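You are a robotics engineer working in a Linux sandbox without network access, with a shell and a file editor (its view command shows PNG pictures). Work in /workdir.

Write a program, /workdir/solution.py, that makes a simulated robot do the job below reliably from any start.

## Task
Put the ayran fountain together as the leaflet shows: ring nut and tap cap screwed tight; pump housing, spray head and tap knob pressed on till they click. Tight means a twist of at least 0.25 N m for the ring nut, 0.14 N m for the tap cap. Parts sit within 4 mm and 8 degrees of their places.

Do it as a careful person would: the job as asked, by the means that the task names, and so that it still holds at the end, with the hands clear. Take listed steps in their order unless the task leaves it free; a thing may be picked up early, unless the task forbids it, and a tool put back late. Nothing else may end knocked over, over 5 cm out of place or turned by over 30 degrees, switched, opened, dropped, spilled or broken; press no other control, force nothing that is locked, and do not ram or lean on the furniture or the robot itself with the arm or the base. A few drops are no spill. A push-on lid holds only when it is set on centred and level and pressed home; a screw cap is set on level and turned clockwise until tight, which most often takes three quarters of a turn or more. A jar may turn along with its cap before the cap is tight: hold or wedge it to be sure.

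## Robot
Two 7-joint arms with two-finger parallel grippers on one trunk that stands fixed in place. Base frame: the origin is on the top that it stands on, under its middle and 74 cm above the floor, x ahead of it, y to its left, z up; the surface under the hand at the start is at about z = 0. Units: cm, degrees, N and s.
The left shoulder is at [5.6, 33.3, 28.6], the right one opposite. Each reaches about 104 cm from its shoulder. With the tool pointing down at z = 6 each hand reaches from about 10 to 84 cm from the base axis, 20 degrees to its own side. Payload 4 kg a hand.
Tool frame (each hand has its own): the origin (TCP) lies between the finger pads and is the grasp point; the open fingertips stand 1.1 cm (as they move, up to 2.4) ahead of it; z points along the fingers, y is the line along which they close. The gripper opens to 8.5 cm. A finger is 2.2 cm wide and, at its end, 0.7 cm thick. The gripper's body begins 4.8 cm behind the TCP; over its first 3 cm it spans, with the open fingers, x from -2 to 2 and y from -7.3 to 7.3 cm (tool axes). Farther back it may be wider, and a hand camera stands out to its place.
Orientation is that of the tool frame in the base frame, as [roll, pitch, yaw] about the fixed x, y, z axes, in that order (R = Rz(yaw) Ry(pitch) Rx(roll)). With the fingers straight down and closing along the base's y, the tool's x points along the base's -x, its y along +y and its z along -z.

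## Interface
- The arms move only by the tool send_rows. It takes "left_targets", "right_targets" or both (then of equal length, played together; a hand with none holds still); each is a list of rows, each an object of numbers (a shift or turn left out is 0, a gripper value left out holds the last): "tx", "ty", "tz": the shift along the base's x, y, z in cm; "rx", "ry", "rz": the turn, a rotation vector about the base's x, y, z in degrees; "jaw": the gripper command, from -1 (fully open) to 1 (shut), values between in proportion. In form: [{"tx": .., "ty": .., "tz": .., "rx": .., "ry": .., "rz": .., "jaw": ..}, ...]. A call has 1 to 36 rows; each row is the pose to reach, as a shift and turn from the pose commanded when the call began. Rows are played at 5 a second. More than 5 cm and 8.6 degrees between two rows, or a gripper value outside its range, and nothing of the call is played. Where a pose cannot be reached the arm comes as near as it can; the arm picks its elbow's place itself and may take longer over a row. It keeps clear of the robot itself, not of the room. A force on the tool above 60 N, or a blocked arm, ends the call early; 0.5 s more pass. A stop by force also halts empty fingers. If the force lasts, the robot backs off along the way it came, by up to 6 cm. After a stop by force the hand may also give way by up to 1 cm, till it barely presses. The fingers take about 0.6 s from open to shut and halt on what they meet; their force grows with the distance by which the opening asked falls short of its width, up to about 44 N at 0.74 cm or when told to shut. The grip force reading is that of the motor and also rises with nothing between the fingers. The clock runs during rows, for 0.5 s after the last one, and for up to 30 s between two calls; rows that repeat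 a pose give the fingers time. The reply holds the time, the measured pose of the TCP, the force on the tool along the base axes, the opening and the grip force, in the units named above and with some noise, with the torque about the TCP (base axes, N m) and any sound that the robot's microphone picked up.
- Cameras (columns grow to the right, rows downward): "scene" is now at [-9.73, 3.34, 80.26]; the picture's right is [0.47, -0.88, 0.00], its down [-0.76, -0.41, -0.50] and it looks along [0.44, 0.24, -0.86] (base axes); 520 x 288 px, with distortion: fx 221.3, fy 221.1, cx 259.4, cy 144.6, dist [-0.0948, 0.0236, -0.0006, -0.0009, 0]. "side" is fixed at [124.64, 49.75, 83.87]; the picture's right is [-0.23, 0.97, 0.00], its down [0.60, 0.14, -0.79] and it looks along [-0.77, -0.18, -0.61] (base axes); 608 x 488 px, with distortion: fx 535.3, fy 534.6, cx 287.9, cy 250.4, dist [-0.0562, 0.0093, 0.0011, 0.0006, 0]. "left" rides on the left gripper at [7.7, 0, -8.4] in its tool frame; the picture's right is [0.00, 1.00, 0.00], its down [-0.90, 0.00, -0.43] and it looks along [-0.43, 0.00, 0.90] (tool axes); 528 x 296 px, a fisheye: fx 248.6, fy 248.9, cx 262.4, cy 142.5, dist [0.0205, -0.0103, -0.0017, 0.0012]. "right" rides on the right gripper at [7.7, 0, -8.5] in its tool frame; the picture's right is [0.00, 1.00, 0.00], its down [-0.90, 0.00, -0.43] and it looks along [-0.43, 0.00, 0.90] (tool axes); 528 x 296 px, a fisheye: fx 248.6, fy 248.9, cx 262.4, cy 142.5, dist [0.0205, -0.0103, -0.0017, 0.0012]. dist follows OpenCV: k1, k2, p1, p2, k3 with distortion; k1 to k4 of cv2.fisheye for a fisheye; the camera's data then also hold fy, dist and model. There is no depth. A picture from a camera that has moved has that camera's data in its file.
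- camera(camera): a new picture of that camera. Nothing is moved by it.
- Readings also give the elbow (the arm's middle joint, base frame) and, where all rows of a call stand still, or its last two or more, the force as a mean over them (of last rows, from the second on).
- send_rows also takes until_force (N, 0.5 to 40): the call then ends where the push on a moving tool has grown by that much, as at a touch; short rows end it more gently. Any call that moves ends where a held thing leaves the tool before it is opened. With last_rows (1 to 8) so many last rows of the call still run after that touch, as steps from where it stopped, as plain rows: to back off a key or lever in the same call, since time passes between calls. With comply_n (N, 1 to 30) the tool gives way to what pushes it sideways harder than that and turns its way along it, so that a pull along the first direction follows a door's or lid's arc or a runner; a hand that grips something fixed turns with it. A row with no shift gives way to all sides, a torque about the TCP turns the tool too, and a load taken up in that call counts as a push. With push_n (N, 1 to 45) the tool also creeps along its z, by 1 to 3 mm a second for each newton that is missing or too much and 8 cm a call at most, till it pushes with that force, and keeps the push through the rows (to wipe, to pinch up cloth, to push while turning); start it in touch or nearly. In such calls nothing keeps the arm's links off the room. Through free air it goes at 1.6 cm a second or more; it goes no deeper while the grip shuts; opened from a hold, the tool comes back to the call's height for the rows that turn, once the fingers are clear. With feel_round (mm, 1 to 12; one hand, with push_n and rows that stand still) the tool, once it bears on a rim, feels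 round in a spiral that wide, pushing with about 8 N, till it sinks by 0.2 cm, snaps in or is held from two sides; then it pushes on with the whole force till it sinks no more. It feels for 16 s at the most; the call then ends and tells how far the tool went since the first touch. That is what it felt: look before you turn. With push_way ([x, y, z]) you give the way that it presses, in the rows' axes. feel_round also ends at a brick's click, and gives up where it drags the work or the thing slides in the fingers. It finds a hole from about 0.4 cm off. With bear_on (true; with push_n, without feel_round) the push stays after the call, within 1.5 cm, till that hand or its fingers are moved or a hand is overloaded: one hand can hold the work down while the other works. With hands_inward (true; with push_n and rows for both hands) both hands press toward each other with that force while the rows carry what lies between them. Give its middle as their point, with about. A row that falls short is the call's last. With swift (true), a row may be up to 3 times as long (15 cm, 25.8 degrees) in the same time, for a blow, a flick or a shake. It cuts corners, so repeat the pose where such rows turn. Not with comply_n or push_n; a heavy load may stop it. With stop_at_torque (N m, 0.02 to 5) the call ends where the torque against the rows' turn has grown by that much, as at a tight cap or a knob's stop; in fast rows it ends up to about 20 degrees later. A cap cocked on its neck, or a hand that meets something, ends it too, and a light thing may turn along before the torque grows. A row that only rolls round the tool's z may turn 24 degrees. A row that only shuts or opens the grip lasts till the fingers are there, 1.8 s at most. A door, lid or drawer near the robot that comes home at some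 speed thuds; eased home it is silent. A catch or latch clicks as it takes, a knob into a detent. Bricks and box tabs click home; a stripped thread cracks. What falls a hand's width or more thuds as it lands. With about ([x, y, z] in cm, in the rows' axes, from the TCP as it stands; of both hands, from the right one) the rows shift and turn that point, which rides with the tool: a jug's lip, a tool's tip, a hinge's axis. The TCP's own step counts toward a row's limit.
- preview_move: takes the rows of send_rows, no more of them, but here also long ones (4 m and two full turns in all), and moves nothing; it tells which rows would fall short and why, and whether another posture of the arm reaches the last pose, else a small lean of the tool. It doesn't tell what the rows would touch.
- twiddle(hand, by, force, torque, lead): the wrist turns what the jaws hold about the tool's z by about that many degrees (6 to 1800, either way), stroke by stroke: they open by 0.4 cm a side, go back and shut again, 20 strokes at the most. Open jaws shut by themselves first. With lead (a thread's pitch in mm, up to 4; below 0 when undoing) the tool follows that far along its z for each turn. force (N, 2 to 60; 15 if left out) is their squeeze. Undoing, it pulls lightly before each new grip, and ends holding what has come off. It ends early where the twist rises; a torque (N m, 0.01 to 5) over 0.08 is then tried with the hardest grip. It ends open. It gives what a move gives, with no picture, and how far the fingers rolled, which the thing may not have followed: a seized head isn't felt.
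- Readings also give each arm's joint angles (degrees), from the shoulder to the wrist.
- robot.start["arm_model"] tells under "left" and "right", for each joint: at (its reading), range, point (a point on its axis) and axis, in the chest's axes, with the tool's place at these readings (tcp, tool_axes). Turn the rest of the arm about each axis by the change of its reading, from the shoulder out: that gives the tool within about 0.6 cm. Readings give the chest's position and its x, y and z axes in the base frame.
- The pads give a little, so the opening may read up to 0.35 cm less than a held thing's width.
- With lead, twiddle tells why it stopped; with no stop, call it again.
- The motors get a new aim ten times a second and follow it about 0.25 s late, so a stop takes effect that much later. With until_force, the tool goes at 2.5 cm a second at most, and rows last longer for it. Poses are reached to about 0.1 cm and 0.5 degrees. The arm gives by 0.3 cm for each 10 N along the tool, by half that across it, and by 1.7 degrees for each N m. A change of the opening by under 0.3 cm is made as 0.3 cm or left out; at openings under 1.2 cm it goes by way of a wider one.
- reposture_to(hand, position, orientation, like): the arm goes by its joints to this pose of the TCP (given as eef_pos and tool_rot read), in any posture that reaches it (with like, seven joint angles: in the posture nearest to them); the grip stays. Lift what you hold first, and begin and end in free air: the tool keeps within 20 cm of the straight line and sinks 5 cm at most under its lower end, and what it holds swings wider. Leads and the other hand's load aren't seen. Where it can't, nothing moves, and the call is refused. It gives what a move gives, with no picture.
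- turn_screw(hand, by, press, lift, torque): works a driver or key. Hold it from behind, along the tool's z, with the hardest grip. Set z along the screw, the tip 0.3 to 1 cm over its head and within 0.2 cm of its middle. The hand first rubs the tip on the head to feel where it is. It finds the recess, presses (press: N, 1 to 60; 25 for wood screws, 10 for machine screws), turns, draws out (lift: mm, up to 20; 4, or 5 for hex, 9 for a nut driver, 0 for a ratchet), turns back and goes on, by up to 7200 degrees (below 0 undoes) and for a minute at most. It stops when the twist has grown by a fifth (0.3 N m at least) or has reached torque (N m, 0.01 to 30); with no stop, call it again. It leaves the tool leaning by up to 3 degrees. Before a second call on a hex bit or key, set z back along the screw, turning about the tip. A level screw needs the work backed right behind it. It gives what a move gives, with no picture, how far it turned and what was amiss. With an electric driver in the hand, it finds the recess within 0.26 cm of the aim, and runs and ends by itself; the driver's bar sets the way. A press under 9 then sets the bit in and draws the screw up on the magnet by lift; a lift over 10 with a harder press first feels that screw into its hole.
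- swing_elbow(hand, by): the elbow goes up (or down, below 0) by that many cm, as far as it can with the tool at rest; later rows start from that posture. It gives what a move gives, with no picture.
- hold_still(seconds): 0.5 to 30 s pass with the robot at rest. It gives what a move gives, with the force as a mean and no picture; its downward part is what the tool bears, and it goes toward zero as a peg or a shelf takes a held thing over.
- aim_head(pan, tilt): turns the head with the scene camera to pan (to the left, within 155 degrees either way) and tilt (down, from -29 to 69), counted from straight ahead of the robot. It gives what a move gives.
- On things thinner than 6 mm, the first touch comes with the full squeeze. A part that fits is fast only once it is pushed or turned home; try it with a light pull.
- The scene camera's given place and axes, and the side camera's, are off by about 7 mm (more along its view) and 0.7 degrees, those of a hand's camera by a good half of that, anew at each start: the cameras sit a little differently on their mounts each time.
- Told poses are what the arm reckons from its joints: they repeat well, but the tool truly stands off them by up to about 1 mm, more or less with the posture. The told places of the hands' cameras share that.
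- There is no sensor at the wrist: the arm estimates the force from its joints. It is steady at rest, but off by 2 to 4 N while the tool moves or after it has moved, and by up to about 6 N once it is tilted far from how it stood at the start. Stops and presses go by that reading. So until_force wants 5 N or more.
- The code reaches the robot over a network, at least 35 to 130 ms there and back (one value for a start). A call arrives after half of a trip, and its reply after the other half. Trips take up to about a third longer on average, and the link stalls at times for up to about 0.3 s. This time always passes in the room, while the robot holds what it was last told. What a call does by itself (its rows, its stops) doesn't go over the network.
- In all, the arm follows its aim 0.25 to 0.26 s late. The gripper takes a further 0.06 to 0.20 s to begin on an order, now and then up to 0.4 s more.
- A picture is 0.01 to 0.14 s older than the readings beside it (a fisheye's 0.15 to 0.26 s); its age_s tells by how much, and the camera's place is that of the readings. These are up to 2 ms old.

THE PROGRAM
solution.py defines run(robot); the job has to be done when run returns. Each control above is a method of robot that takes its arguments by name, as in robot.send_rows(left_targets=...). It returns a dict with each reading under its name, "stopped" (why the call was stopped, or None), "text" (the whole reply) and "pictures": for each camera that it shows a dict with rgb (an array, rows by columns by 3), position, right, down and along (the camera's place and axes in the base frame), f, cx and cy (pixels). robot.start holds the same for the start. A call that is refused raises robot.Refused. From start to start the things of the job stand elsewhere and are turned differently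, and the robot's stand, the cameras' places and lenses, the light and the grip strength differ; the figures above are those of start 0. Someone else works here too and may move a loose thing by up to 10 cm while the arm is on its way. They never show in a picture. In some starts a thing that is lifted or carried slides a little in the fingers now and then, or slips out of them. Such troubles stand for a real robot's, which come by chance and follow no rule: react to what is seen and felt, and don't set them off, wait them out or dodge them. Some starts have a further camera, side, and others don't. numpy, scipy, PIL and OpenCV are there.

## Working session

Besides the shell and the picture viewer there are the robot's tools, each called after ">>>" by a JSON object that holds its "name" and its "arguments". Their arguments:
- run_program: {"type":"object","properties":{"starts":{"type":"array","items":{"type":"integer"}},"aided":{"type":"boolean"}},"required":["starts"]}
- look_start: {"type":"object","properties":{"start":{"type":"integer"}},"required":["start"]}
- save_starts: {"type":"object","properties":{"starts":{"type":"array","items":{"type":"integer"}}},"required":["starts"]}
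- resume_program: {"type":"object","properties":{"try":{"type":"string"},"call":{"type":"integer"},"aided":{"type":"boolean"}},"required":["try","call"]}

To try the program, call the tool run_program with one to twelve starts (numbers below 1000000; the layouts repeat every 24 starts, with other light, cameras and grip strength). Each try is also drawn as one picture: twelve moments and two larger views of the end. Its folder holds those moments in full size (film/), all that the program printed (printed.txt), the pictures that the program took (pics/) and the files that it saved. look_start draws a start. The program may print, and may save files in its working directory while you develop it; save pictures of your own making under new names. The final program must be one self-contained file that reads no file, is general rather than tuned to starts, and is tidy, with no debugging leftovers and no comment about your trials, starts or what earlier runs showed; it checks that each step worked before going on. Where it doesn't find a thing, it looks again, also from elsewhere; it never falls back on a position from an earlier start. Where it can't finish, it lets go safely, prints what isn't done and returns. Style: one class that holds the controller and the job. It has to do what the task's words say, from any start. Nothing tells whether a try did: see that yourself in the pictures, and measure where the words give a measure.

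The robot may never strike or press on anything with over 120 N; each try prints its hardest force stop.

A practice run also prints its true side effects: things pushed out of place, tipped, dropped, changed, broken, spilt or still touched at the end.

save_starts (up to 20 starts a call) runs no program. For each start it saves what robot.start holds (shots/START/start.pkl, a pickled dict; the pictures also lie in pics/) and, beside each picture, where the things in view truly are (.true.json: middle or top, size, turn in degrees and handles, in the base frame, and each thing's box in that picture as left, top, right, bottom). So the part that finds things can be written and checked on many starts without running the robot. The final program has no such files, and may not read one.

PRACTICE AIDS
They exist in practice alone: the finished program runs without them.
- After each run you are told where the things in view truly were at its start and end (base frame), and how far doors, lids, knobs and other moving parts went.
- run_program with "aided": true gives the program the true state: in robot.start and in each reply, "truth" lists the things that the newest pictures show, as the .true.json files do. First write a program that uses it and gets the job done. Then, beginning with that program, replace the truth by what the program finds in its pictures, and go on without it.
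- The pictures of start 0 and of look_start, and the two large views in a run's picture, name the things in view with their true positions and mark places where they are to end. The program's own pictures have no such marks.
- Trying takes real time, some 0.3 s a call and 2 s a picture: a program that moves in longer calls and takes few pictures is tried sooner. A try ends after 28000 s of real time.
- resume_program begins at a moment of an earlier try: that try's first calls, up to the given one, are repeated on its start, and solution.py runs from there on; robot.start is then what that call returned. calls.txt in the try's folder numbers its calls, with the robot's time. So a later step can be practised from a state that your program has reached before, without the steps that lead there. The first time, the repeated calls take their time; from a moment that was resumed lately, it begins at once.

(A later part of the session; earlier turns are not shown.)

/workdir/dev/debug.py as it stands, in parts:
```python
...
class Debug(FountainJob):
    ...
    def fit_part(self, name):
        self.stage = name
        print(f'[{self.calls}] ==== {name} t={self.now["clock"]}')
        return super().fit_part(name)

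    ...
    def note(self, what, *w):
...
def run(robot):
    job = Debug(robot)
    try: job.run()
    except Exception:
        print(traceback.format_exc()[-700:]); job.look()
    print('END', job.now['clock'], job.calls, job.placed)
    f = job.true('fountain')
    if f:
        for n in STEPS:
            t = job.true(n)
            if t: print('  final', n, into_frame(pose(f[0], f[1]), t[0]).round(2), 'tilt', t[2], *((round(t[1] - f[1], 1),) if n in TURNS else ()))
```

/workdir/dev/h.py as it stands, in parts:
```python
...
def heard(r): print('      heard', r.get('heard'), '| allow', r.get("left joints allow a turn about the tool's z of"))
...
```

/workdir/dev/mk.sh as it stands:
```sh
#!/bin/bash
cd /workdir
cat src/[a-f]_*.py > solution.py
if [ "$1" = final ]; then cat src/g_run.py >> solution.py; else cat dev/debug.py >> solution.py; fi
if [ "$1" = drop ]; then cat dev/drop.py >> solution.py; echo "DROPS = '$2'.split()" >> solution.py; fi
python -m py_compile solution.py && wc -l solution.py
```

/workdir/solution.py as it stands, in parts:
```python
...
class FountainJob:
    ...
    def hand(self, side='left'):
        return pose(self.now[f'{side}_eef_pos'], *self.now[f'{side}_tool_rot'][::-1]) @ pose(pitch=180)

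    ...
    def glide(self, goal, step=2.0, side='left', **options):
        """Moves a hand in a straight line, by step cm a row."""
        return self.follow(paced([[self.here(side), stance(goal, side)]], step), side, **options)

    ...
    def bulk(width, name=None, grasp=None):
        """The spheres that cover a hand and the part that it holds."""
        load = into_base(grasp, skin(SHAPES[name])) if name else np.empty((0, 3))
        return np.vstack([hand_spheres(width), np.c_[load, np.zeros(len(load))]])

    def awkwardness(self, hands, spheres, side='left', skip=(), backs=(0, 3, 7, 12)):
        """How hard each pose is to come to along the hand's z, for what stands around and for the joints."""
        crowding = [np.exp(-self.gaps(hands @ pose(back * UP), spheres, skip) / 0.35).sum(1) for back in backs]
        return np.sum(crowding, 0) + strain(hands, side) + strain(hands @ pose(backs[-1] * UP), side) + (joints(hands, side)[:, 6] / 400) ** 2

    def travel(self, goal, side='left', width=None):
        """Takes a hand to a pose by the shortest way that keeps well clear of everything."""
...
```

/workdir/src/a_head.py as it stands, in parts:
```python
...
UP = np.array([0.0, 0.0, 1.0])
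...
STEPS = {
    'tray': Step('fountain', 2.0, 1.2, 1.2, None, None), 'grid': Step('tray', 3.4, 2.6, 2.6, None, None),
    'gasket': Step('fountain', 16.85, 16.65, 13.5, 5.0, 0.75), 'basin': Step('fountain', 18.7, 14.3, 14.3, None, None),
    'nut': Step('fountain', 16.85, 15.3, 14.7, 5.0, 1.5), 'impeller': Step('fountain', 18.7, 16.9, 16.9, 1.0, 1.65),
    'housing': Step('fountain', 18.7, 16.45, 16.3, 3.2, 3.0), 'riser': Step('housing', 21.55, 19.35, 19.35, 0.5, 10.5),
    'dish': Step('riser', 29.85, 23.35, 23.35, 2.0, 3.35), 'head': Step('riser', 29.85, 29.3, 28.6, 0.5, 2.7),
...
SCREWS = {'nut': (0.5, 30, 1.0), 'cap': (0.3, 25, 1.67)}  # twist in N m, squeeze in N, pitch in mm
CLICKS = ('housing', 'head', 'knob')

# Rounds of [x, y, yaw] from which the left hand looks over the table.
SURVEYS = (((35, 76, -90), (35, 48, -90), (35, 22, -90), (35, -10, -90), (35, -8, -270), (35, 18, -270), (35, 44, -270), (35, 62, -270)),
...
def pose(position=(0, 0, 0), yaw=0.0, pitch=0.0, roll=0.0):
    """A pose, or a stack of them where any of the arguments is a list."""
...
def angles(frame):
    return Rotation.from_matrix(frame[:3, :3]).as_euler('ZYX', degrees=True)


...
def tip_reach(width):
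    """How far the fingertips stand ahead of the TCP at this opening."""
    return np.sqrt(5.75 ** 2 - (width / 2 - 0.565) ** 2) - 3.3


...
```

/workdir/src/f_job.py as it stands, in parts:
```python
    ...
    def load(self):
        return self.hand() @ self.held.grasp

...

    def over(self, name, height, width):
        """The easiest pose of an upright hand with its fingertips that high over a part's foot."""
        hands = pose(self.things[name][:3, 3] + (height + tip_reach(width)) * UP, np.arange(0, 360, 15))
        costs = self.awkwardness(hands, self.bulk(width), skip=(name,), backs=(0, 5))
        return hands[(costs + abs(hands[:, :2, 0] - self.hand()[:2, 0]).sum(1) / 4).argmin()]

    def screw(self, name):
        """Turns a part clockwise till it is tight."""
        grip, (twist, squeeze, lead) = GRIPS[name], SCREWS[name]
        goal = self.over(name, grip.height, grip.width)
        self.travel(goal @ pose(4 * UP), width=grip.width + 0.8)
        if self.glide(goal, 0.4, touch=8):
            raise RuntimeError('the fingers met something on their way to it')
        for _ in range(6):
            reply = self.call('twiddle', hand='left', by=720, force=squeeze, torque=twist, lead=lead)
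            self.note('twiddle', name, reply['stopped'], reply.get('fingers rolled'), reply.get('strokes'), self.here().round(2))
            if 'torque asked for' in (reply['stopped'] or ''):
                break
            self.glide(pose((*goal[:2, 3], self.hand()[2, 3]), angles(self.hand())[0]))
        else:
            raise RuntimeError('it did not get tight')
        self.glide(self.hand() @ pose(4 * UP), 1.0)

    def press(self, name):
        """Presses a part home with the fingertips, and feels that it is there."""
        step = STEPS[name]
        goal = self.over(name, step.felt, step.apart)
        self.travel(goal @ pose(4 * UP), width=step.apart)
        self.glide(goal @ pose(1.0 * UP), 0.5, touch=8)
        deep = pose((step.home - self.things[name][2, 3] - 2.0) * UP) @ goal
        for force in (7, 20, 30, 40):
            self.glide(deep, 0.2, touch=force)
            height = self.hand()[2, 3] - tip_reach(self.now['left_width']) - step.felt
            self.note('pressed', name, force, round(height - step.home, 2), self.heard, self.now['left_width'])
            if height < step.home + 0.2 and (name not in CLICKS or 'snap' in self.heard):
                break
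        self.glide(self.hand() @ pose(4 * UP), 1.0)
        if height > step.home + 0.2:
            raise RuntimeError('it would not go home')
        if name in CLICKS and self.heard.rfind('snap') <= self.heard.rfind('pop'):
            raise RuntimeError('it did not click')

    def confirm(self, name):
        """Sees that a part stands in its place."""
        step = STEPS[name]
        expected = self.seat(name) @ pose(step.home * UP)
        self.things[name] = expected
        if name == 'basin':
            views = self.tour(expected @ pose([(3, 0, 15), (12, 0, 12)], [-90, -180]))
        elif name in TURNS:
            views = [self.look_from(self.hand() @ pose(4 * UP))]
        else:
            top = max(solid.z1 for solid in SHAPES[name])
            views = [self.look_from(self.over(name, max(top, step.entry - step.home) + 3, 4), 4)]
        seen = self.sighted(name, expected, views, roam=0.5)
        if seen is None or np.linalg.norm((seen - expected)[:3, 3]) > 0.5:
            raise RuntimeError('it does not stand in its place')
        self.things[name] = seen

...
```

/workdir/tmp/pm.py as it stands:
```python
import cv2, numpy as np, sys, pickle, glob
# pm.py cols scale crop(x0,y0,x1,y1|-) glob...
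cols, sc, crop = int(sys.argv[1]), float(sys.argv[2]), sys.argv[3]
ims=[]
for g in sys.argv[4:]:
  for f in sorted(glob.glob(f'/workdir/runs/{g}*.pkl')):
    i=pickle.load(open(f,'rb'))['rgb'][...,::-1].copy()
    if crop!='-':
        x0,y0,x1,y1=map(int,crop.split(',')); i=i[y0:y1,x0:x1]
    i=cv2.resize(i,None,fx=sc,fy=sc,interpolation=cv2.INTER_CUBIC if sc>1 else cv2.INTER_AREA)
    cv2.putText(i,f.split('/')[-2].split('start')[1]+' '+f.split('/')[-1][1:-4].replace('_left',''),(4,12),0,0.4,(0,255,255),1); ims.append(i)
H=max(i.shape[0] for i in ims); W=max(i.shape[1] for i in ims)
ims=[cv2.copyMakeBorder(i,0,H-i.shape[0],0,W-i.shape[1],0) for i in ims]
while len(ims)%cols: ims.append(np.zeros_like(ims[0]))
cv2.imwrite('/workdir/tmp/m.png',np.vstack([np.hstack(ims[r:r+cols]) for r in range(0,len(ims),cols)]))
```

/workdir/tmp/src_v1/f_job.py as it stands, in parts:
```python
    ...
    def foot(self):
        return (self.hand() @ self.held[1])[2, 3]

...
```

>>> {"name": "run_program", "arguments": {"starts": [126,132,133], "aided": true}}

```text
start 126: the program ran to its end; ended at 378 s after 219 calls; force stops 0; side effects: none; picture: runs/025_start126/film.png
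truly, at the start (base frame, cm): ayran fountain middle [30.9, 2.8, 9.4], turned 90.0 degrees; drip tray middle [39.5, 20.7, 1.1], turned 88.0 degrees; drip grid middle [40.4, 37.0, 1.0], turned 95.0 degrees; basin gasket middle [29.6, 23.6, 0.4], turned 81.0 degrees; copper basin middle [29.1, -24.4, 3.0], turned 84.0 degrees; impeller middle [22.1, 41.9, 0.9], turned 115.0 degrees; riser tube middle [6.3, 13.6, 5.8], turned 79.0 degrees; froth dish middle [17.6, 30.5, 1.7], turned 83.0 degrees; tap piston middle [7.3, 19.2, 4.6], turned 79.0 degrees; ring nut middle [29.5, 32.9, 0.8], turned 82.0 degrees; pump housing middle [21.6, 49.9, 2.6], turned 93.0 degrees; spray head middle [6.1, 41.9, 1.4], turned 116.0 degrees; tap cap middle [41.3, 49.7, 0.8], turned 80.0 degrees; tap knob middle [35.5, 55.3, 1.2], turned 72.0 degrees
truly, at the end (base frame, cm): ayran fountain middle [30.9, 2.8, 9.4], turned 90.0 degrees; drip tray middle [41.1, 2.9, 2.3], turned 90.0 degrees; drip grid middle [40.9, 3.1, 3.6], turned 90.0 degrees; basin gasket middle [26.6, 2.9, 16.0], turned -31.0 degrees; copper basin middle [29.1, -24.4, 3.0], turned 84.0 degrees; impeller middle [22.1, 41.9, 0.9], turned 115.0 degrees; riser tube middle [6.3, 13.6, 5.8], turned 79.0 degrees; froth dish middle [17.6, 30.5, 1.7], turned 83.0 degrees; tap piston middle [7.3, 19.2, 4.6], turned 79.0 degrees; ring nut middle [29.5, 32.9, 0.8], turned 82.0 degrees; pump housing middle [21.6, 49.9, 2.6], turned 93.0 degrees; spray head middle [6.1, 41.9, 1.4], turned 116.0 degrees; tap cap middle [41.3, 49.7, 0.8], turned 80.0 degrees; tap knob middle [35.5, 55.3, 1.2], turned 72.0 degrees; drying block middle [6.8, 16.4, 1.4], turned 79.0 degrees

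start 132: the program ran to its end; ended at 354 s after 219 calls; force stops 0; side effects: none; picture: runs/025_start132/film.png
truly, at the start (base frame, cm): ayran fountain middle [30.7, 29.7, 9.4], turned 92.0 degrees; drip tray middle [49.9, 42.9, 1.1], turned 83.0 degrees; drip grid middle [48.0, 58.9, 1.0], turned 96.0 degrees; basin gasket middle [39.0, 44.5, 0.4], turned 90.0 degrees; copper basin middle [34.9, -3.1, 3.0], turned 61.0 degrees; impeller middle [40.1, 62.9, 0.9], turned 109.0 degrees; riser tube middle [26.5, 45.7, 5.8], turned 79.0 degrees; froth dish middle [25.9, 63.7, 1.7], turned 90.0 degrees; tap piston middle [27.5, 51.2, 4.6], turned 79.0 degrees; ring nut middle [37.1, 53.0, 0.8], turned 106.0 degrees; pump housing middle [38.4, 73.4, 2.6], turned 75.0 degrees; spray head middle [26.8, 73.1, 1.4], turned 92.0 degrees; tap cap middle [47.4, 69.7, 0.8], turned 78.0 degrees; tap knob middle [47.1, 75.8, 1.2], turned 71.0 degrees; drying block middle [27.0, 48.5, 1.4], turned 79.0 degrees
truly, at the end (base frame, cm): ayran fountain middle [30.7, 29.7, 9.4], turned 92.0 degrees; drip tray middle [41.0, 30.1, 2.3], turned 93.0 degrees; drip grid middle [41.1, 30.2, 3.6], turned 93.0 degrees; basin gasket middle [26.4, 29.7, 16.1], turned 111.0 degrees; copper basin middle [34.9, -3.1, 3.0], turned 61.0 degrees; impeller middle [40.1, 62.9, 0.9], turned 109.0 degrees; riser tube middle [26.5, 45.7, 5.8], turned 79.0 degrees; froth dish middle [25.9, 63.7, 1.7], turned 90.0 degrees; tap piston middle [27.5, 51.2, 4.6], turned 79.0 degrees; ring nut middle [37.1, 53.0, 0.8], turned 106.0 degrees; pump housing middle [38.4, 73.4, 2.6], turned 75.0 degrees; spray head middle [26.8, 73.1, 1.4], turned 92.0 degrees; tap cap middle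 [47.4, 69.7, 0.8], turned 78.0 degrees; tap knob middle [47.1, 75.8, 1.2], turned 71.0 degrees; drying block middle [27.0, 48.5, 1.4], turned 79.0 degrees

start 133: the program ran to its end; ended at 1104 s after 538 calls; force stops 0; side effects: none; picture: runs/025_start133/film.png
truly, at the start (base frame, cm): ayran fountain middle [29.3, 26.2, 9.4], turned 76.0 degrees; drip tray middle [49.5, 45.4, 1.1], turned 84.0 degrees; drip grid middle [49.1, 58.2, 1.0], turned 91.0 degrees; basin gasket middle [39.0, 44.5, 0.4], turned 90.0 degrees; copper basin middle [39.9, -4.8, 3.0], turned 93.0 degrees; impeller middle [40.5, 60.2, 0.9], turned 112.0 degrees; riser tube middle [28.2, 46.3, 5.8], turned 121.0 degrees; froth dish middle [28.4, 62.6, 1.7], turned 78.0 degrees; tap piston middle [25.3, 51.1, 4.6], turned 121.0 degrees; ring nut middle [40.4, 52.3, 0.8], turned 87.0 degrees; pump housing middle [35.6, 73.2, 2.6], turned 114.0 degrees; spray head middle [24.9, 74.9, 1.4], turned 72.0 degrees; tap cap middle [47.9, 69.8, 0.8], turned 73.0 degrees; tap knob middle [48.3, 76.6, 1.2], turned 114.0 degrees; drying block middle [26.7, 48.7, 1.4], turned 121.0 degrees
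truly, at the end (base frame, cm): ayran fountain middle [29.3, 26.2, 9.4], turned 76.0 degrees; drip tray middle [39.2, 23.7, 2.3], turned 76.0 degrees; drip grid middle [39.2, 23.7, 3.6], turned 75.0 degrees; basin gasket middle [25.0, 27.2, 13.9], turned 63.0 degrees; copper basin middle [27.5, 26.6, 17.3], turned 76.0 degrees; impeller middle [40.4, 59.2, 1.8], turned -164.0 degrees; riser tube middle [28.2, 46.3, 5.8], turned 121.0 degrees; froth dish middle [28.4, 62.6, 1.7], turned 78.0 degrees; tap piston middle [25.3, 51.1, 4.6], turned 121.0 degrees; ring nut middle [24.9, 27.2, 15.5], turned 18.0 degrees; pump housing middle [35.6, 73.2, 2.6], turned 114.0 degrees; spray head middle [24.9, 74.9, 1.4], turned 72.0 degrees; tap cap middle [47.9, 69.8, 0.8], turned 73.0 degrees; tap knob middle [48.3, 76.6, 1.2], turned 114.0 degrees; drying block middle [26.7, 48.7, 1.4], turned 121.0 degrees; leaflet middle [7.3, 67.3, 13.3], turned 94.0 degrees
```

```bash
cd /workdir && N=60 python dev/dig.py | cut -c1-210
```

```text
025_start126 END 378.0 219 last gasket BAD grid[-0.3  0.3  0. ] gasket[0.2 0.1 0.6] basin nut impeller housing riser dish head piston cap knob snaps 0 tight 0
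    [28] found fountain [26.4 2.3] err [-0.03 -0.53 0. ] yaw 0.1
    [44] found grid [40.2 36.5] err [-0.24 -0.53 0. ] yaw 0.8
    SAY dropping tray 4.6 left
    [59] SAY tray: dropped | widths 0.8 8.52 hand [ 40.6 25. 8.8 -181.8 -24.6 0. ] true (array([39.1, 21.3, 0. ]), 8.0, 0)
    [66] found tray [39. 21.2] err [-0.07 -0.1 0. ] yaw -0.2
    SAY dropping grid 9.9 left
    [99] send_rows stopped: None | heard thud
    [100] SAY grid: dropped | widths 1.0 8.52 hand [ 41.2 40.9 13.4 -175.6 -25. 0.1] true (array([39.1, 38.2, 0. ]), 31.0, 0)
    [109] found grid [38.9 38. ] err [-0.22 -0.2 0. ] yaw -1.2
    [122] hover grid p40 w 0.4 belief [-0.6 3.81 -3.67] true [-0.89 3.84 -4.26] tilt 7 to seat [ 0.01 -0.09 -0.6 ]
    [124] feel grid 3.111746675054018
    SAY dropping gasket 6.0 left
    [143] SAY gasket: dropped | widths 1.2 8.52 hand [ 31.7 22.3 8.7 -120. -0. 0.3] true (array([30.5, 23. , 0. ]), -6.0, 0)
    [150] found gasket [30.4 22.9] err [-0.07 -0.09 0. ]
    [175] pressed gasket 40 1.5 5.12
    [176] send_rows stopped: stopped in row 4 (left hand): the held thing left the tool; the commanded pose is now the measured one | heard None
    [177] SAY gasket: it slipped out of the fingers | widths 5.0 8.52 hand [ 26.4 2.7 20. -239.8 -0.3 0.5] true (array([26.4, 2.9, 14.7]), -119.0, 16)
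    [185] pressed gasket 40 1.14 5.12
    [186] send_rows stopped: stopped in row 3 (left hand): the held thing left the tool; the commanded pose is now the measured one | heard None
    [187] SAY gasket: it slipped out of the fingers | widths 5.0 8.52 hand [ 26.5 2.8 19.5 -239.9 0.2 -1.1] true (array([26.5, 2.9, 14.2]), -120.0, 20)
    [195] pressed gasket 40 1.07 5.16
    [196] send_rows stopped: stopped in row 3 (left hand): the held thing left the tool; the commanded pose is now the measured one | heard None
    [197] SAY gasket: it slipped out of the fingers | widths 5.0 8.52 hand [ 26.5 2.9 19.4 -239.9 0.1 -0.9] true (array([26.6, 2.9, 14.2]), -121.0, 21)
    [205] pressed gasket 40 1.04 5.16
    [206] send_rows stopped: stopped in row 3 (left hand): the held thing left the tool; the commanded pose is now the measured one | heard None
    [207] SAY gasket: it slipped out of the fingers | widths 5.0 8.52 hand [ 26.5 2.9 19.3 -239.9 0.2 -1. ] true (array([26.6, 2.9, 14.2]), -121.0, 21)
    [215] pressed gasket 40 1.07 5.2
    [216] send_rows stopped: stopped in row 3 (left hand): the held thing left the tool; the commanded pose is now the measured one | heard None
    [217] SAY gasket: it slipped out of the fingers | widths 5.04 8.52 hand [ 26.4 2.9 19.1 -240.1 0.1 -1.1] true (array([26.6, 2.9, 14.1]), -121.0, 22)
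025_start132 END 354.3 219 last gasket BAD gasket[0.2  0.15 0.6 ] basin[  5.24 -31.54 -14.3 ] nut impeller housing riser dish head piston cap knob snaps 0 tight 0
    [46] found head [27.4 73.2] err [0.58 0.13 0. ]
    [50] sighted tray p15 sup 0.73 shift [0.02 0.08] err [ 0.28 -0.02 0. ] yaw 0.1
    [55] gripped tray p17 w 0.27 belief [-0.33 -4.36 -4.17] true [-0.04 -4.45 -4.23] tilt 0
    [57] lifted tray p18 w 0.27 belief [-0.33 -4.36 -4.17] true [-0.07 -4.42 -4.22] tilt 0
    SAY dropping tray 10.0 left
    [60] send_rows stopped: None | heard thud
    [61] SAY tray: dropped | widths 0.81 8.53 hand [ 50.2 38.5 14.1 -187.1 -12.4 0. ] true (array([49. , 41.8, 0. ]), -27.0, 0)
    [68] found tray [49.3 41.8] err [ 0.28 -0.03 0. ] yaw -0.8
    [70] sighted tray p22 sup 0.86 shift [-0.04 -0.02] err [ 0.24 -0.05 0. ] yaw -0.7
    [74] sighted tray p23 sup 0.77 shift [ 0.05 -0.03] err [ 0.29 -0.08 0. ] yaw -0.7
    [87] sighted tray p27 sup 0.96 shift [0.08 0.04] err [ 0.26 -0.03 -0. ] yaw -0.4
    [89] sighted grid p28 sup 0.81 shift [ 0.33 -0.1 ] err [ 0.24 -0.14 0. ] yaw 0.8
    [93] sighted grid p29 sup 0.67 shift [0.05 0.01] err [ 0.29 -0.13 0. ] yaw 1.2
    SAY dropping grid 9.6 left
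    [100] SAY grid: dropped | widths 1.0 8.53 hand [ 49.7 55. 13.2 -173.1 -25.3 0.1] true (array([47.4, 57.9, 0. ]), -17.0, 0)
    [111] found grid [47.4 58. ] err [0.01 0.07 0. ] yaw 0.2
    [113] sighted grid p35 sup 0.93 shift [ 0.21 -0.17] err [ 0.22 -0.1 0. ] yaw -0.0
    SAY dropping gasket 5.0 left
    [145] SAY gasket: dropped | widths 1.19 8.53 hand [ 41.7 43.7 7.6 -105.3 0.1 -0.2] true (array([39.8, 44.3, 0. ]), -2.0, 0)
    [152] found gasket [40. 44.3] err [0.24 0.03 0. ]
    [154] sighted gasket p48 sup 0.91 shift [-0.03 -0.07] err [ 0.21 -0.04 0. ]
    [158] sighted gasket p49 sup 0.84 shift [ 0.02 -0. ] err [ 0.22 -0.04 0. ]
    [175] pressed gasket 40 1.61 5.21
    [176] send_rows stopped: stopped in row 4 (left hand): the held thing left the tool; the commanded pose is now the measured one | heard None
    [177] SAY gasket: it slipped out of the fingers | widths 5.0 8.53 hand [ 26.3 29.5 20.2 -195. 0.3 0.2] true (array([26.4, 29.6, 14.4]), 19.0, 21)
    [185] pressed gasket 40 1.57 5.21
    [186] send_rows stopped: stopped in row 3 (left hand): the held thing left the tool; the commanded pose is now the measured one | heard None
    [187] SAY gasket: it slipped out of the fingers | widths 5.0 8.53 hand [ 26.4 29.4 19.9 -194.8 -0. 0.4] true (array([26.4, 29.6, 14.3]), 19.0, 21)
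    [195] pressed gasket 40 1.52 5.24
    [196] send_rows stopped: stopped in row 4 (left hand): the held thing left the tool; the commanded pose is now the measured one | heard None
    [197] SAY gasket: it slipped out of the fingers | widths 5.0 8.53 hand [ 26.5 29.5 20. -194.7 -0.2 0.3] true (array([26.4, 29.6, 14.3]), 19.0, 22)
    [205] pressed gasket 40 1.48 5.24
    [206] send_rows stopped: stopped in row 4 (left hand): the held thing left the tool; the commanded pose is now the measured one | heard None
    [207] SAY gasket: it slipped out of the fingers | widths 5.0 8.53 hand [ 26.4 29.5 20. -194.8 0.1 0.4] true (array([26.4, 29.6, 14.2]), 20.0, 24)
    [215] pressed gasket 40 1.44 5.29
    [216] send_rows stopped: stopped in row 4 (left hand): the held thing left the tool; the commanded pose is now the measured one | heard None
    [217] SAY gasket: it slipped out of the fingers | widths 5.0 8.53 hand [ 26.4 29.6 19.9 -194.9 0.1 0.6] true (array([26.4, 29.7, 14.1]), 21.0, 24)
025_start133 END 1103.5 538 last impeller BAD impeller[  7.29  34.71 -17.9 ] housing[ -0.76  47.13 -16.3 ] riser dish head piston cap knob snaps 0 tight 1
    SAY dropping tray 7.9 left
    [59] SAY tray: dropped | widths 0.8 8.5 hand [ 49.6 41.1 12. -186.3 -12.5 -0.1] true (array([48.5, 44.8, 0. ]), -23.0, 0)
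    [68] found tray [48.6 44.9] err [0.08 0.1 0. ] yaw -0.4
    SAY dropping grid 9.9 left
    [99] send_rows stopped: None | heard thud
    [100] SAY grid: dropped | widths 1.01 8.5 hand [ 50.2 54.3 13.5 -178.9 -24.9 0. ] true (array([48. , 57.1, 0. ]), -27.0, 0)
    [111] found grid [47.9 57.4] err [-0.12 0.28 0. ] yaw 0.6
    SAY dropping gasket 6.9 left
    [145] SAY gasket: dropped | widths 1.19 8.5 hand [ 39.6 42.1 9.6 -165. 0.2 0.2] true (array([39.3, 43.3, 0. ]), 2.0, 0)
    [152] found gasket [39.4 43.4] err [0.06 0.07 0. ]
    SAY dropping basin 6.2 right
    [199] SAY basin: dropped | widths 3.95 4.51 hand [ 36.5 6.8 11.9 -86.8 0.5 0. ] true (array([37.00370026, -3.84130708, -1.6 ]), 3.0, 19)
    [211] found basin [37.2 -5. ] err [ 0.02 -0.08 0. ] yaw 0.4
    SAY dropping nut 6.6 left
    [263] SAY nut: dropped | widths 6.37 5.0 hand [ 40.4 52.4 8.9 -135.1 -0.1 0.1] true (array([40.1, 52.6, 0. ]), -5.0, 0)
    [270] found nut [40.1 52.6] err [0.03 0.04 0. ]
    SAY dropping impeller 9.2 left
    [317] SAY impeller: dropped | widths 4.23 5.0 hand [ 40.4 60.2 11.9 -135. 0.1 0.1] true (array([40.4, 59.2, -1. ]), -254.0, 103)
    [328] found impeller [40.4 59.6] err [0.02 0.36 1. ] tilt 103
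    [332] sighted impeller p92 sup 0.40 shift [-0.48 -1.04] err [-0.47 -0.68 1. ] tilt 103
    [337] found impeller [39.9 58.5] err [-0.46 -0.71 1. ] tilt 103
    [339] sighted impeller p95 sup 0.30 shift [-0.1 0.01] err [-0.55 -0.7 1. ] tilt 103
    [348] found impeller [-6.6 52.3] err [-47.02 -6.86 1. ] tilt 103
    [353] sighted impeller p98 sup 0.01 shift [-0.5 1.29] err [-47.52 -5.57 1. ] tilt 103
    [355] found impeller [40.8 59.8] err [0.39 0.6 1. ] tilt 103
    [359] sighted impeller p100 sup 0.34 shift [-0.84 -0.75] err [-0.45 -0.15 1. ] tilt 103
    [364] found impeller [39.9 58.5] err [-0.54 -0.69 1. ] tilt 103
    [365] SAY impeller: it would not stay in sight | widths 8.5 5.0 hand [ 40.8 65.8 36. -269.7 -0.2 0.1] true (array([40.4, 59.2, -1. ]), -254.0, 103)
    [369] sighted impeller p104 sup 0.35 shift [-0.02 -0. ] err [-0.56 -0.69 1. ] tilt 103
    [378] found impeller [-6.5 52.3] err [-46.95 -6.87 1. ] tilt 103
    [383] sighted impeller p107 sup 0.02 shift [0.4 0.39] err [-46.55 -6.48 1. ] tilt 103
    [385] found impeller [40.8 59.8] err [0.43 0.59 1. ] tilt 103
    [389] sighted impeller p109 sup 0.31 shift [-0.65 -0.8 ] err [-0.22 -0.21 1. ] tilt 103
    [394] found impeller [39.9 58.5] err [-0.53 -0.73 1. ] tilt 103
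    [396] sighted impeller p112 sup 0.34 shift [-0.07 0.05] err [-0.6 -0.68 1. ] tilt 103
    [405] found impeller [-6.6 52.3] err [-47.02 -6.9 1. ] tilt 103
    [406] SAY impeller: it would not stay in sight | widths 8.5 5.0 hand [ 39.9 64.5 36.1 -270. 0.1 0.3] true (array([40.4, 59.2, -1. ]), -254.0, 103)
    [411] sighted impeller p116 sup 0.02 shift [0.59 0.69] err [-46.42 -6.21 1. ] tilt 103
    [413] found impeller [40.8 59.8] err [0.44 0.56 1. ] tilt 103
    [417] sighted impeller p118 sup 0.22 shift [-0.75 -0.29] err [-0.31 0.27 1. ] tilt 103
    [422] found impeller NOT
    [452] found impeller [40.4 59.6] err [0.05 0.41 1. ] tilt 103
    [456] sighted impeller p129 sup 0.42 shift [-0.57 -1.21] err [-0.52 -0.8 1. ] tilt 103
    [458] sighted impeller p130 sup 0.29 shift [-0.06 -0.35] err [-0.58 -1.15 1. ] tilt 103
    [463] found impeller [-6.6 52.4] err [-46.96 -6.83 1. ] tilt 103
    [464] SAY impeller: it would not stay in sight | widths 8.5 5.0 hand [ 39.9 64.4 36. -269.9 0.1 -0.1] true (array([40.4, 59.2, -1. ]), -254.0, 103)
    [469] sighted impeller p134 sup 0.01 shift [-0.77 0.72] err [-47.73 -6.11 1. ] tilt 103
    [471] found impeller [40.8 59.9] err [0.41 0.65 1. ] tilt 103
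    [475] sighted impeller p136 sup 0.26 shift [-0.65 -0.86] err [-0.24 -0.21 1. ] tilt 103
    [480] found impeller [39.9 58.4] err [-0.54 -0.83 1. ] tilt 103
    [482] sighted impeller p139 sup 0.34 shift [-0.04 0.16] err [-0.58 -0.67 1. ] tilt 103
    [491] found impeller [-6.6 52.4] err [-46.98 -6.79 1. ] tilt 103
    [496] sighted impeller p142 sup 0.01 shift [0.18 0.57] err [-46.8 -6.21 1. ] tilt 103
    [498] found impeller [40.8 59.8] err [0.44 0.63 1. ] tilt 103
    [499] SAY impeller: it would not stay in sight | widths 8.5 5.0 hand [ -6.5 46.4 36. -90.1 -0.1 -0.2] true (array([40.4, 59.2, -1. ]), -254.0, 103)
    [505] sighted impeller p145 sup 0.28 shift [-0.6 -0.85] err [-0.16 -0.22 1. ] tilt 103
    [510] found impeller [39.9 58.4] err [-0.52 -0.78 1. ] tilt 103
    [512] sighted impeller p148 sup 0.33 shift [0. 0.05] err [-0.52 -0.73 1. ] tilt 103
    [521] found impeller [-6.6 52.3] err [-47.02 -6.87 1. ] tilt 103
    [526] sighted impeller p151 sup 0.01 shift [0.37 0.54] err [-46.65 -6.33 1. ] tilt 103
```

```bash
cd /workdir; for r in 025_start126 025_start132; do awk '/dropping gasket/{f=1} f' runs/$r/log.txt | grep -v "plan\|cand\|travel\|sighted\|====" | sed -n '3,13p' | cut -c1-200; done; grep -h "pressed gasket" runs/02[345]*/log.txt | awk '{printf "%s:%s ", $4, $5} $5<0.2{print ""}' | head -20; ls runs/025_start132/*gasket.pkl | tail -8
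```

```text
[150] found gasket [30.4 22.9] err [-0.07 -0.09  0.  ]
[158] gripped gasket p51 w 0.64 stance [  32.6   21.7    2.6 -119.8    0.1    0.4] belief [-0.02 -2.55 -2.61] true [ 0.05 -2.55 -2.61] tilt 0 F [0.5, 0.4, 0.5]
[160] lifted gasket p52 w 0.64 stance [  32.6   21.7    5.7 -119.8    0.1    0.4] belief [-0.02 -2.55 -2.61] true [ 0.09 -2.61 -2.65] tilt 0 F [2.2, 1.3, -0.4]
[165] hover gasket p53 w 0.64 stance [  24.2    1.4   20.9 -240.    -0.2    0.4] belief [-0.02 -2.55 -2.61] true [ 0.11 -2.57 -2.62] tilt 0 to seat [-0.02  0.03 -0.05] F [2.1, 0.1, 1.7]
[167] set gasket 16.72 true (array([26.4,  2.9, 16.7]), -124.0, 1)
[172] pressed gasket 7 2.04  5.0
[173] pressed gasket 20 1.65  5.16
[174] pressed gasket 30 1.59  5.12
[175] pressed gasket 40 1.5  5.12
[176] send_rows stopped: stopped in row 4 (left hand): the held thing left the tool; the commanded pose is now the measured one | heard None
[177] SAY gasket: it slipped out of the fingers | widths 5.0 8.52 hand [  26.4    2.7   20.  -239.8   -0.3    0.5] true (array([26.4,  2.9, 14.7]), -119.0, 16)
[152] found gasket [40.  44.3] err [0.24 0.03 0.  ]
[159] gripped gasket p50 w 0.65 stance [  41.3   46.4    2.6 -210.4   -0.1   -0.1] belief [ 0.01  2.55 -2.65] true [ 0.04  2.52 -2.65] tilt 0 F [-1.1, 2.4, -0.3]
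[161] lifted gasket p51 w 0.65 stance [  41.3   46.4    5.6 -210.4   -0.1   -0.2] belief [ 0.01  2.55 -2.65] true [ 0.11  2.56 -2.63] tilt 0 F [0.8, 2.0, -2.5]
[165] hover gasket p52 w 0.65 stance [  27.    31.9   21.  -193.     0.1   -0.1] belief [ 0.01  2.55 -2.65] true [ 0.04  2.58 -2.73] tilt 0 to seat [ 0.02 -0.07 -0.05] F [0.3, 1.5, 0.2]
[167] set gasket 16.71 true (array([26.4, 29.5, 16.7]), 17.0, 1)
[172] pressed gasket 7 2.31  5.05
[173] pressed gasket 20 1.95  5.05
[174] pressed gasket 30 1.68  5.16
[175] pressed gasket 40 1.61  5.21
[176] send_rows stopped: stopped in row 4 (left hand): the held thing left the tool; the commanded pose is now the measured one | heard None
[177] SAY gasket: it slipped out of the fingers | widths 5.0 8.53 hand [  26.3   29.5   20.2 -195.     0.3    0.2] true (array([26.4, 29.6, 14.4]), 19.0, 21)
7:2.3 20:0.01 
7:2.53 20:0.02 
7:2.25 20:0.02 
7:2.24 20:0.01 
7:2.28 20:0.02 
7:2.29 20:0.05 
7:2.34 20:1.73 30:0.04 
7:2.01 20:0.01 
7:2.56 20:2.49 30:0.05 
7:1.69 20:0.01 
7:2.66 20:2.53 30:0.05 
7:2.37 20:0.06 
7:2.04 20:1.65 30:1.59 40:1.5 7:1.75 20:1.44 30:1.31 40:1.14 7:1.58 20:1.15 30:1.11 40:1.07 7:1.22 20:1.14 30:1.12 40:1.04 7:1.2 20:1.16 30:1.16 40:1.07 7:2.31 20:1.95 30:1.68 40:1.61 7:2.42 20:1.68 30:1.58 40:1.57 7:2.22 20:1.65 30:1.54 40:1.52 7:2.59 20:1.62 30:1.56 40:1.48 7:2.24 20:1.56 30:1.47 40:1.44 7:2.37 20:0.02 
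runs/025_start132/p050_gasket.pkl
runs/025_start132/p051_gasket.pkl
runs/025_start132/p052_gasket.pkl
runs/025_start132/p053_gasket.pkl
runs/025_start132/p054_gasket.pkl
runs/025_start132/p055_gasket.pkl
runs/025_start132/p056_gasket.pkl
runs/025_start132/p057_gasket.pkl
```

```bash
cd /workdir && python tmp/pm.py 3 2 140,70,390,296 '025_start132/p05[1-5]' '025_start133/p09[25]' '025_start133/p100'
```

```text
(no output)
```

View /workdir/tmp/m.png

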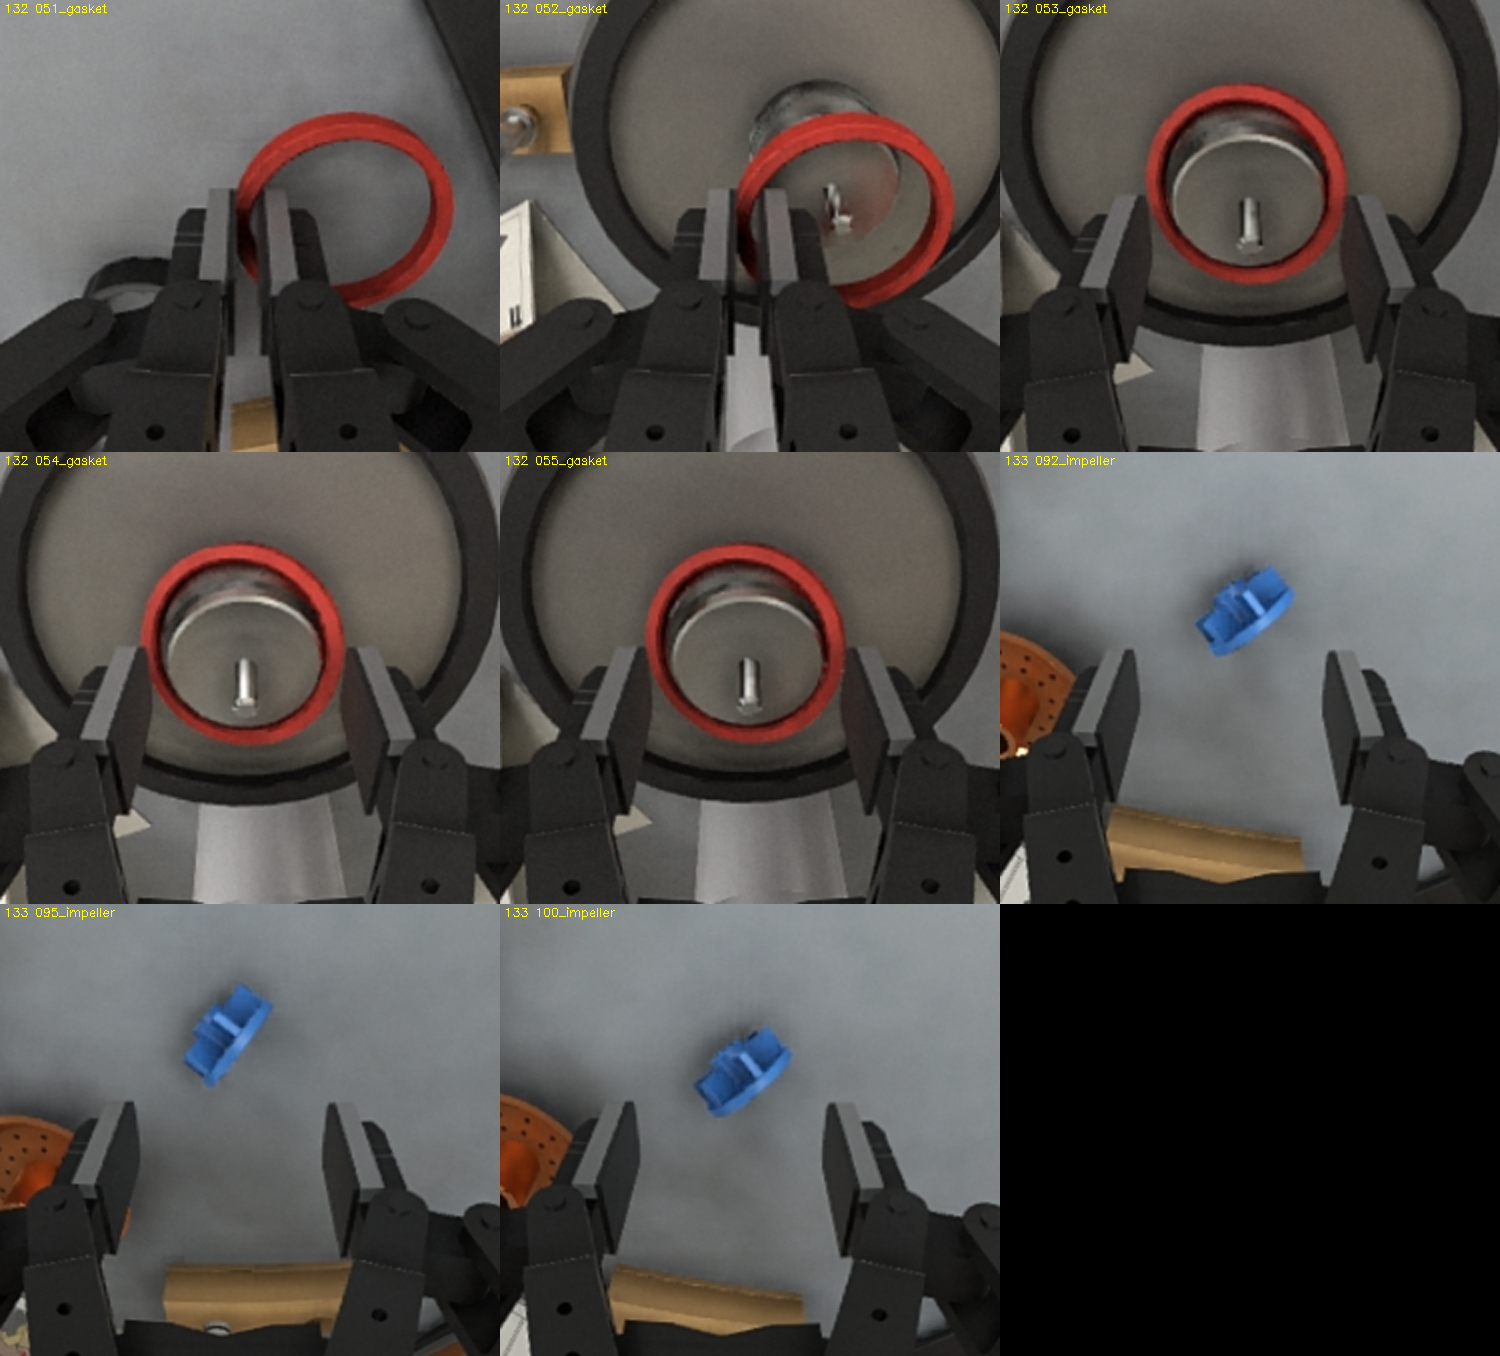

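```bash
cd /workdir && python - <<'EOF'
p='src/f_job.py'; s=open(p).read()
a=s.index("    def over("); b=s.index("    def screw(")
s=s[:a]+'''    def over(self, name, height, width, turn=0):
        """The easiest pose of an upright hand, turned by about that much, with its fingertips that high over a part's foot."""
        yaws = np.arange(0, 360, 15)
        hands = pose(self.things[name][:3, 3] + (height + tip_reach(width)) * UP, yaws)
        costs = self.awkwardness(hands, self.bulk(width), skip=(name,), backs=(0, 5))
        turns = abs((yaws - angles(self.hand())[0] + 180) % 360 - 180)
        return hands[(costs + abs(turns - turn) / 200).argmin()]

'''+s[b:]
a=s.index("    def press("); b=s.index("    def confirm(")
s=s[:a]+'''    def press(self, name):
        """Presses a part home with the fingertips, each push harder and across the last, and feels that it is there."""
        step = STEPS[name]
        for count, force in enumerate(PUSHES):
            goal = self.over(name, step.felt, step.apart, 90 if count else 0)
            self.travel(goal @ pose(2.5 * UP), width=step.apart)
            deep = pose((step.home - self.things[name][2, 3] - 2.0) * UP) @ goal
            for push in (7, force):
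                self.glide(deep, 0.2, touch=push)
                height = self.hand()[2, 3] - tip_reach(self.now['left_width']) - step.felt
                self.note('pressed', name, push, round(height - step.home, 2), self.heard, self.now['left_width'])
                if height < step.home + 0.2 and self.clicked(name):
                    break
            self.glide(goal @ pose(2.5 * UP), 1.0, width=step.apart + 0.8)
            if height < step.home + 0.2 and self.clicked(name):
                return
        raise RuntimeError('it would not go home')

    def clicked(self, name):
        """Whether a part that has to click has done so, and has not sprung off since."""
        return name not in CLICKS or self.heard.rfind('snap') > self.heard.rfind('pop')

'''+s[b:]
open(p,'w').write(s)
p='src/a_head.py'; s=open(p).read()
s=s.replace("CLICKS = ('housing', 'head', 'knob')\n","CLICKS = ('housing', 'head', 'knob')\nPUSHES = (20, 28, 34, 40, 40)\n")
open(p,'w').write(s)
p='dev/debug.py'; s=open(p).read()
s=s.replace("    try: job.run()\n","""    if 'STATE' in globals():
        d = pickle.loads(STATE); job.things, job.mount, job.table, job.placed = d['things'], d['mount'], d['table'], d['placed']
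        job.hindmost = min(f[0, 3] for f in job.things.values()); job.survey = lambda: None
        if d['held']: job.held = SimpleNamespace(name=d['held'][0], grasp=d['held'][1], origin=d['held'][2], goals={'left': d['held'][2] @ np.linalg.inv(d['held'][1])})
        for n in list(STEPS):
            if n not in DO: job.skip = getattr(job, 'skip', ()) + (n,)
    try: job.run()
""").replace("        self.stage = name\n","        if name in getattr(self, 'skip', ()): return\n        self.stage = name\n")
open(p,'w').write(s)
EOF
cat > dev/state.py <<'EOF'
# state.py RUN/pNNN "parts to do": appends a saved state to the debug build, for resume_program
import sys, glob, pickle
d=pickle.load(open(glob.glob(f'/workdir/runs/{sys.argv[1]}*.pkl')[0],'rb'))
open('/workdir/solution.py','a').write(f"\nSTATE = {pickle.dumps({k:d[k] for k in ('things','mount','table','placed','held')})!r}\nDO = {sys.argv[2].split()!r}\n")
EOF
dev/mk.sh && python dev/state.py 025_start132/p053 gasket
```

```text
1108 solution.py
```

>>> {"name": "resume_program", "arguments": {"try": "025_start132", "call": 177, "aided": true}}

```text
start 132: the program ran to its end; ended at 675 s after 139 calls; force stops 0; side effects: none; picture: runs/026_start132/film.png
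truly, at the start (base frame, cm): ayran fountain middle [30.7, 29.7, 9.4], turned 92.0 degrees; drip tray middle [49.9, 42.9, 1.1], turned 83.0 degrees; drip grid middle [48.0, 58.9, 1.0], turned 96.0 degrees; basin gasket middle [39.0, 44.5, 0.4], turned 90.0 degrees; copper basin middle [34.9, -3.1, 3.0], turned 61.0 degrees; impeller middle [40.1, 62.9, 0.9], turned 109.0 degrees; riser tube middle [26.5, 45.7, 5.8], turned 79.0 degrees; froth dish middle [25.9, 63.7, 1.7], turned 90.0 degrees; tap piston middle [27.5, 51.2, 4.6], turned 79.0 degrees; ring nut middle [37.1, 53.0, 0.8], turned 106.0 degrees; pump housing middle [38.4, 73.4, 2.6], turned 75.0 degrees; spray head middle [26.8, 73.1, 1.4], turned 92.0 degrees; tap cap middle [47.4, 69.7, 0.8], turned 78.0 degrees; tap knob middle [47.1, 75.8, 1.2], turned 71.0 degrees; drying block middle [27.0, 48.5, 1.4], turned 79.0 degrees
truly, at the end (base frame, cm): ayran fountain middle [30.7, 29.7, 9.4], turned 92.0 degrees; drip tray middle [41.0, 30.1, 2.3], turned 93.0 degrees; drip grid middle [41.1, 30.1, 3.6], turned 93.0 degrees; basin gasket middle [26.3, 29.6, 15.9], turned 109.0 degrees; copper basin middle [34.9, -3.1, 3.0], turned 61.0 degrees; impeller middle [40.1, 62.9, 0.9], turned 109.0 degrees; riser tube middle [26.5, 45.7, 5.8], turned 79.0 degrees; froth dish middle [25.9, 63.7, 1.7], turned 90.0 degrees; tap piston middle [27.5, 51.2, 4.6], turned 79.0 degrees; ring nut middle [37.1, 53.0, 0.8], turned 106.0 degrees; pump housing middle [38.4, 73.4, 2.6], turned 75.0 degrees; spray head middle [26.8, 73.1, 1.4], turned 92.0 degrees; tap cap middle [47.4, 69.7, 0.8], turned 78.0 degrees; tap knob middle [47.1, 75.8, 1.2], turned 71.0 degrees; drying block middle [27.0, 48.5, 1.4], turned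 79.0 degrees
```

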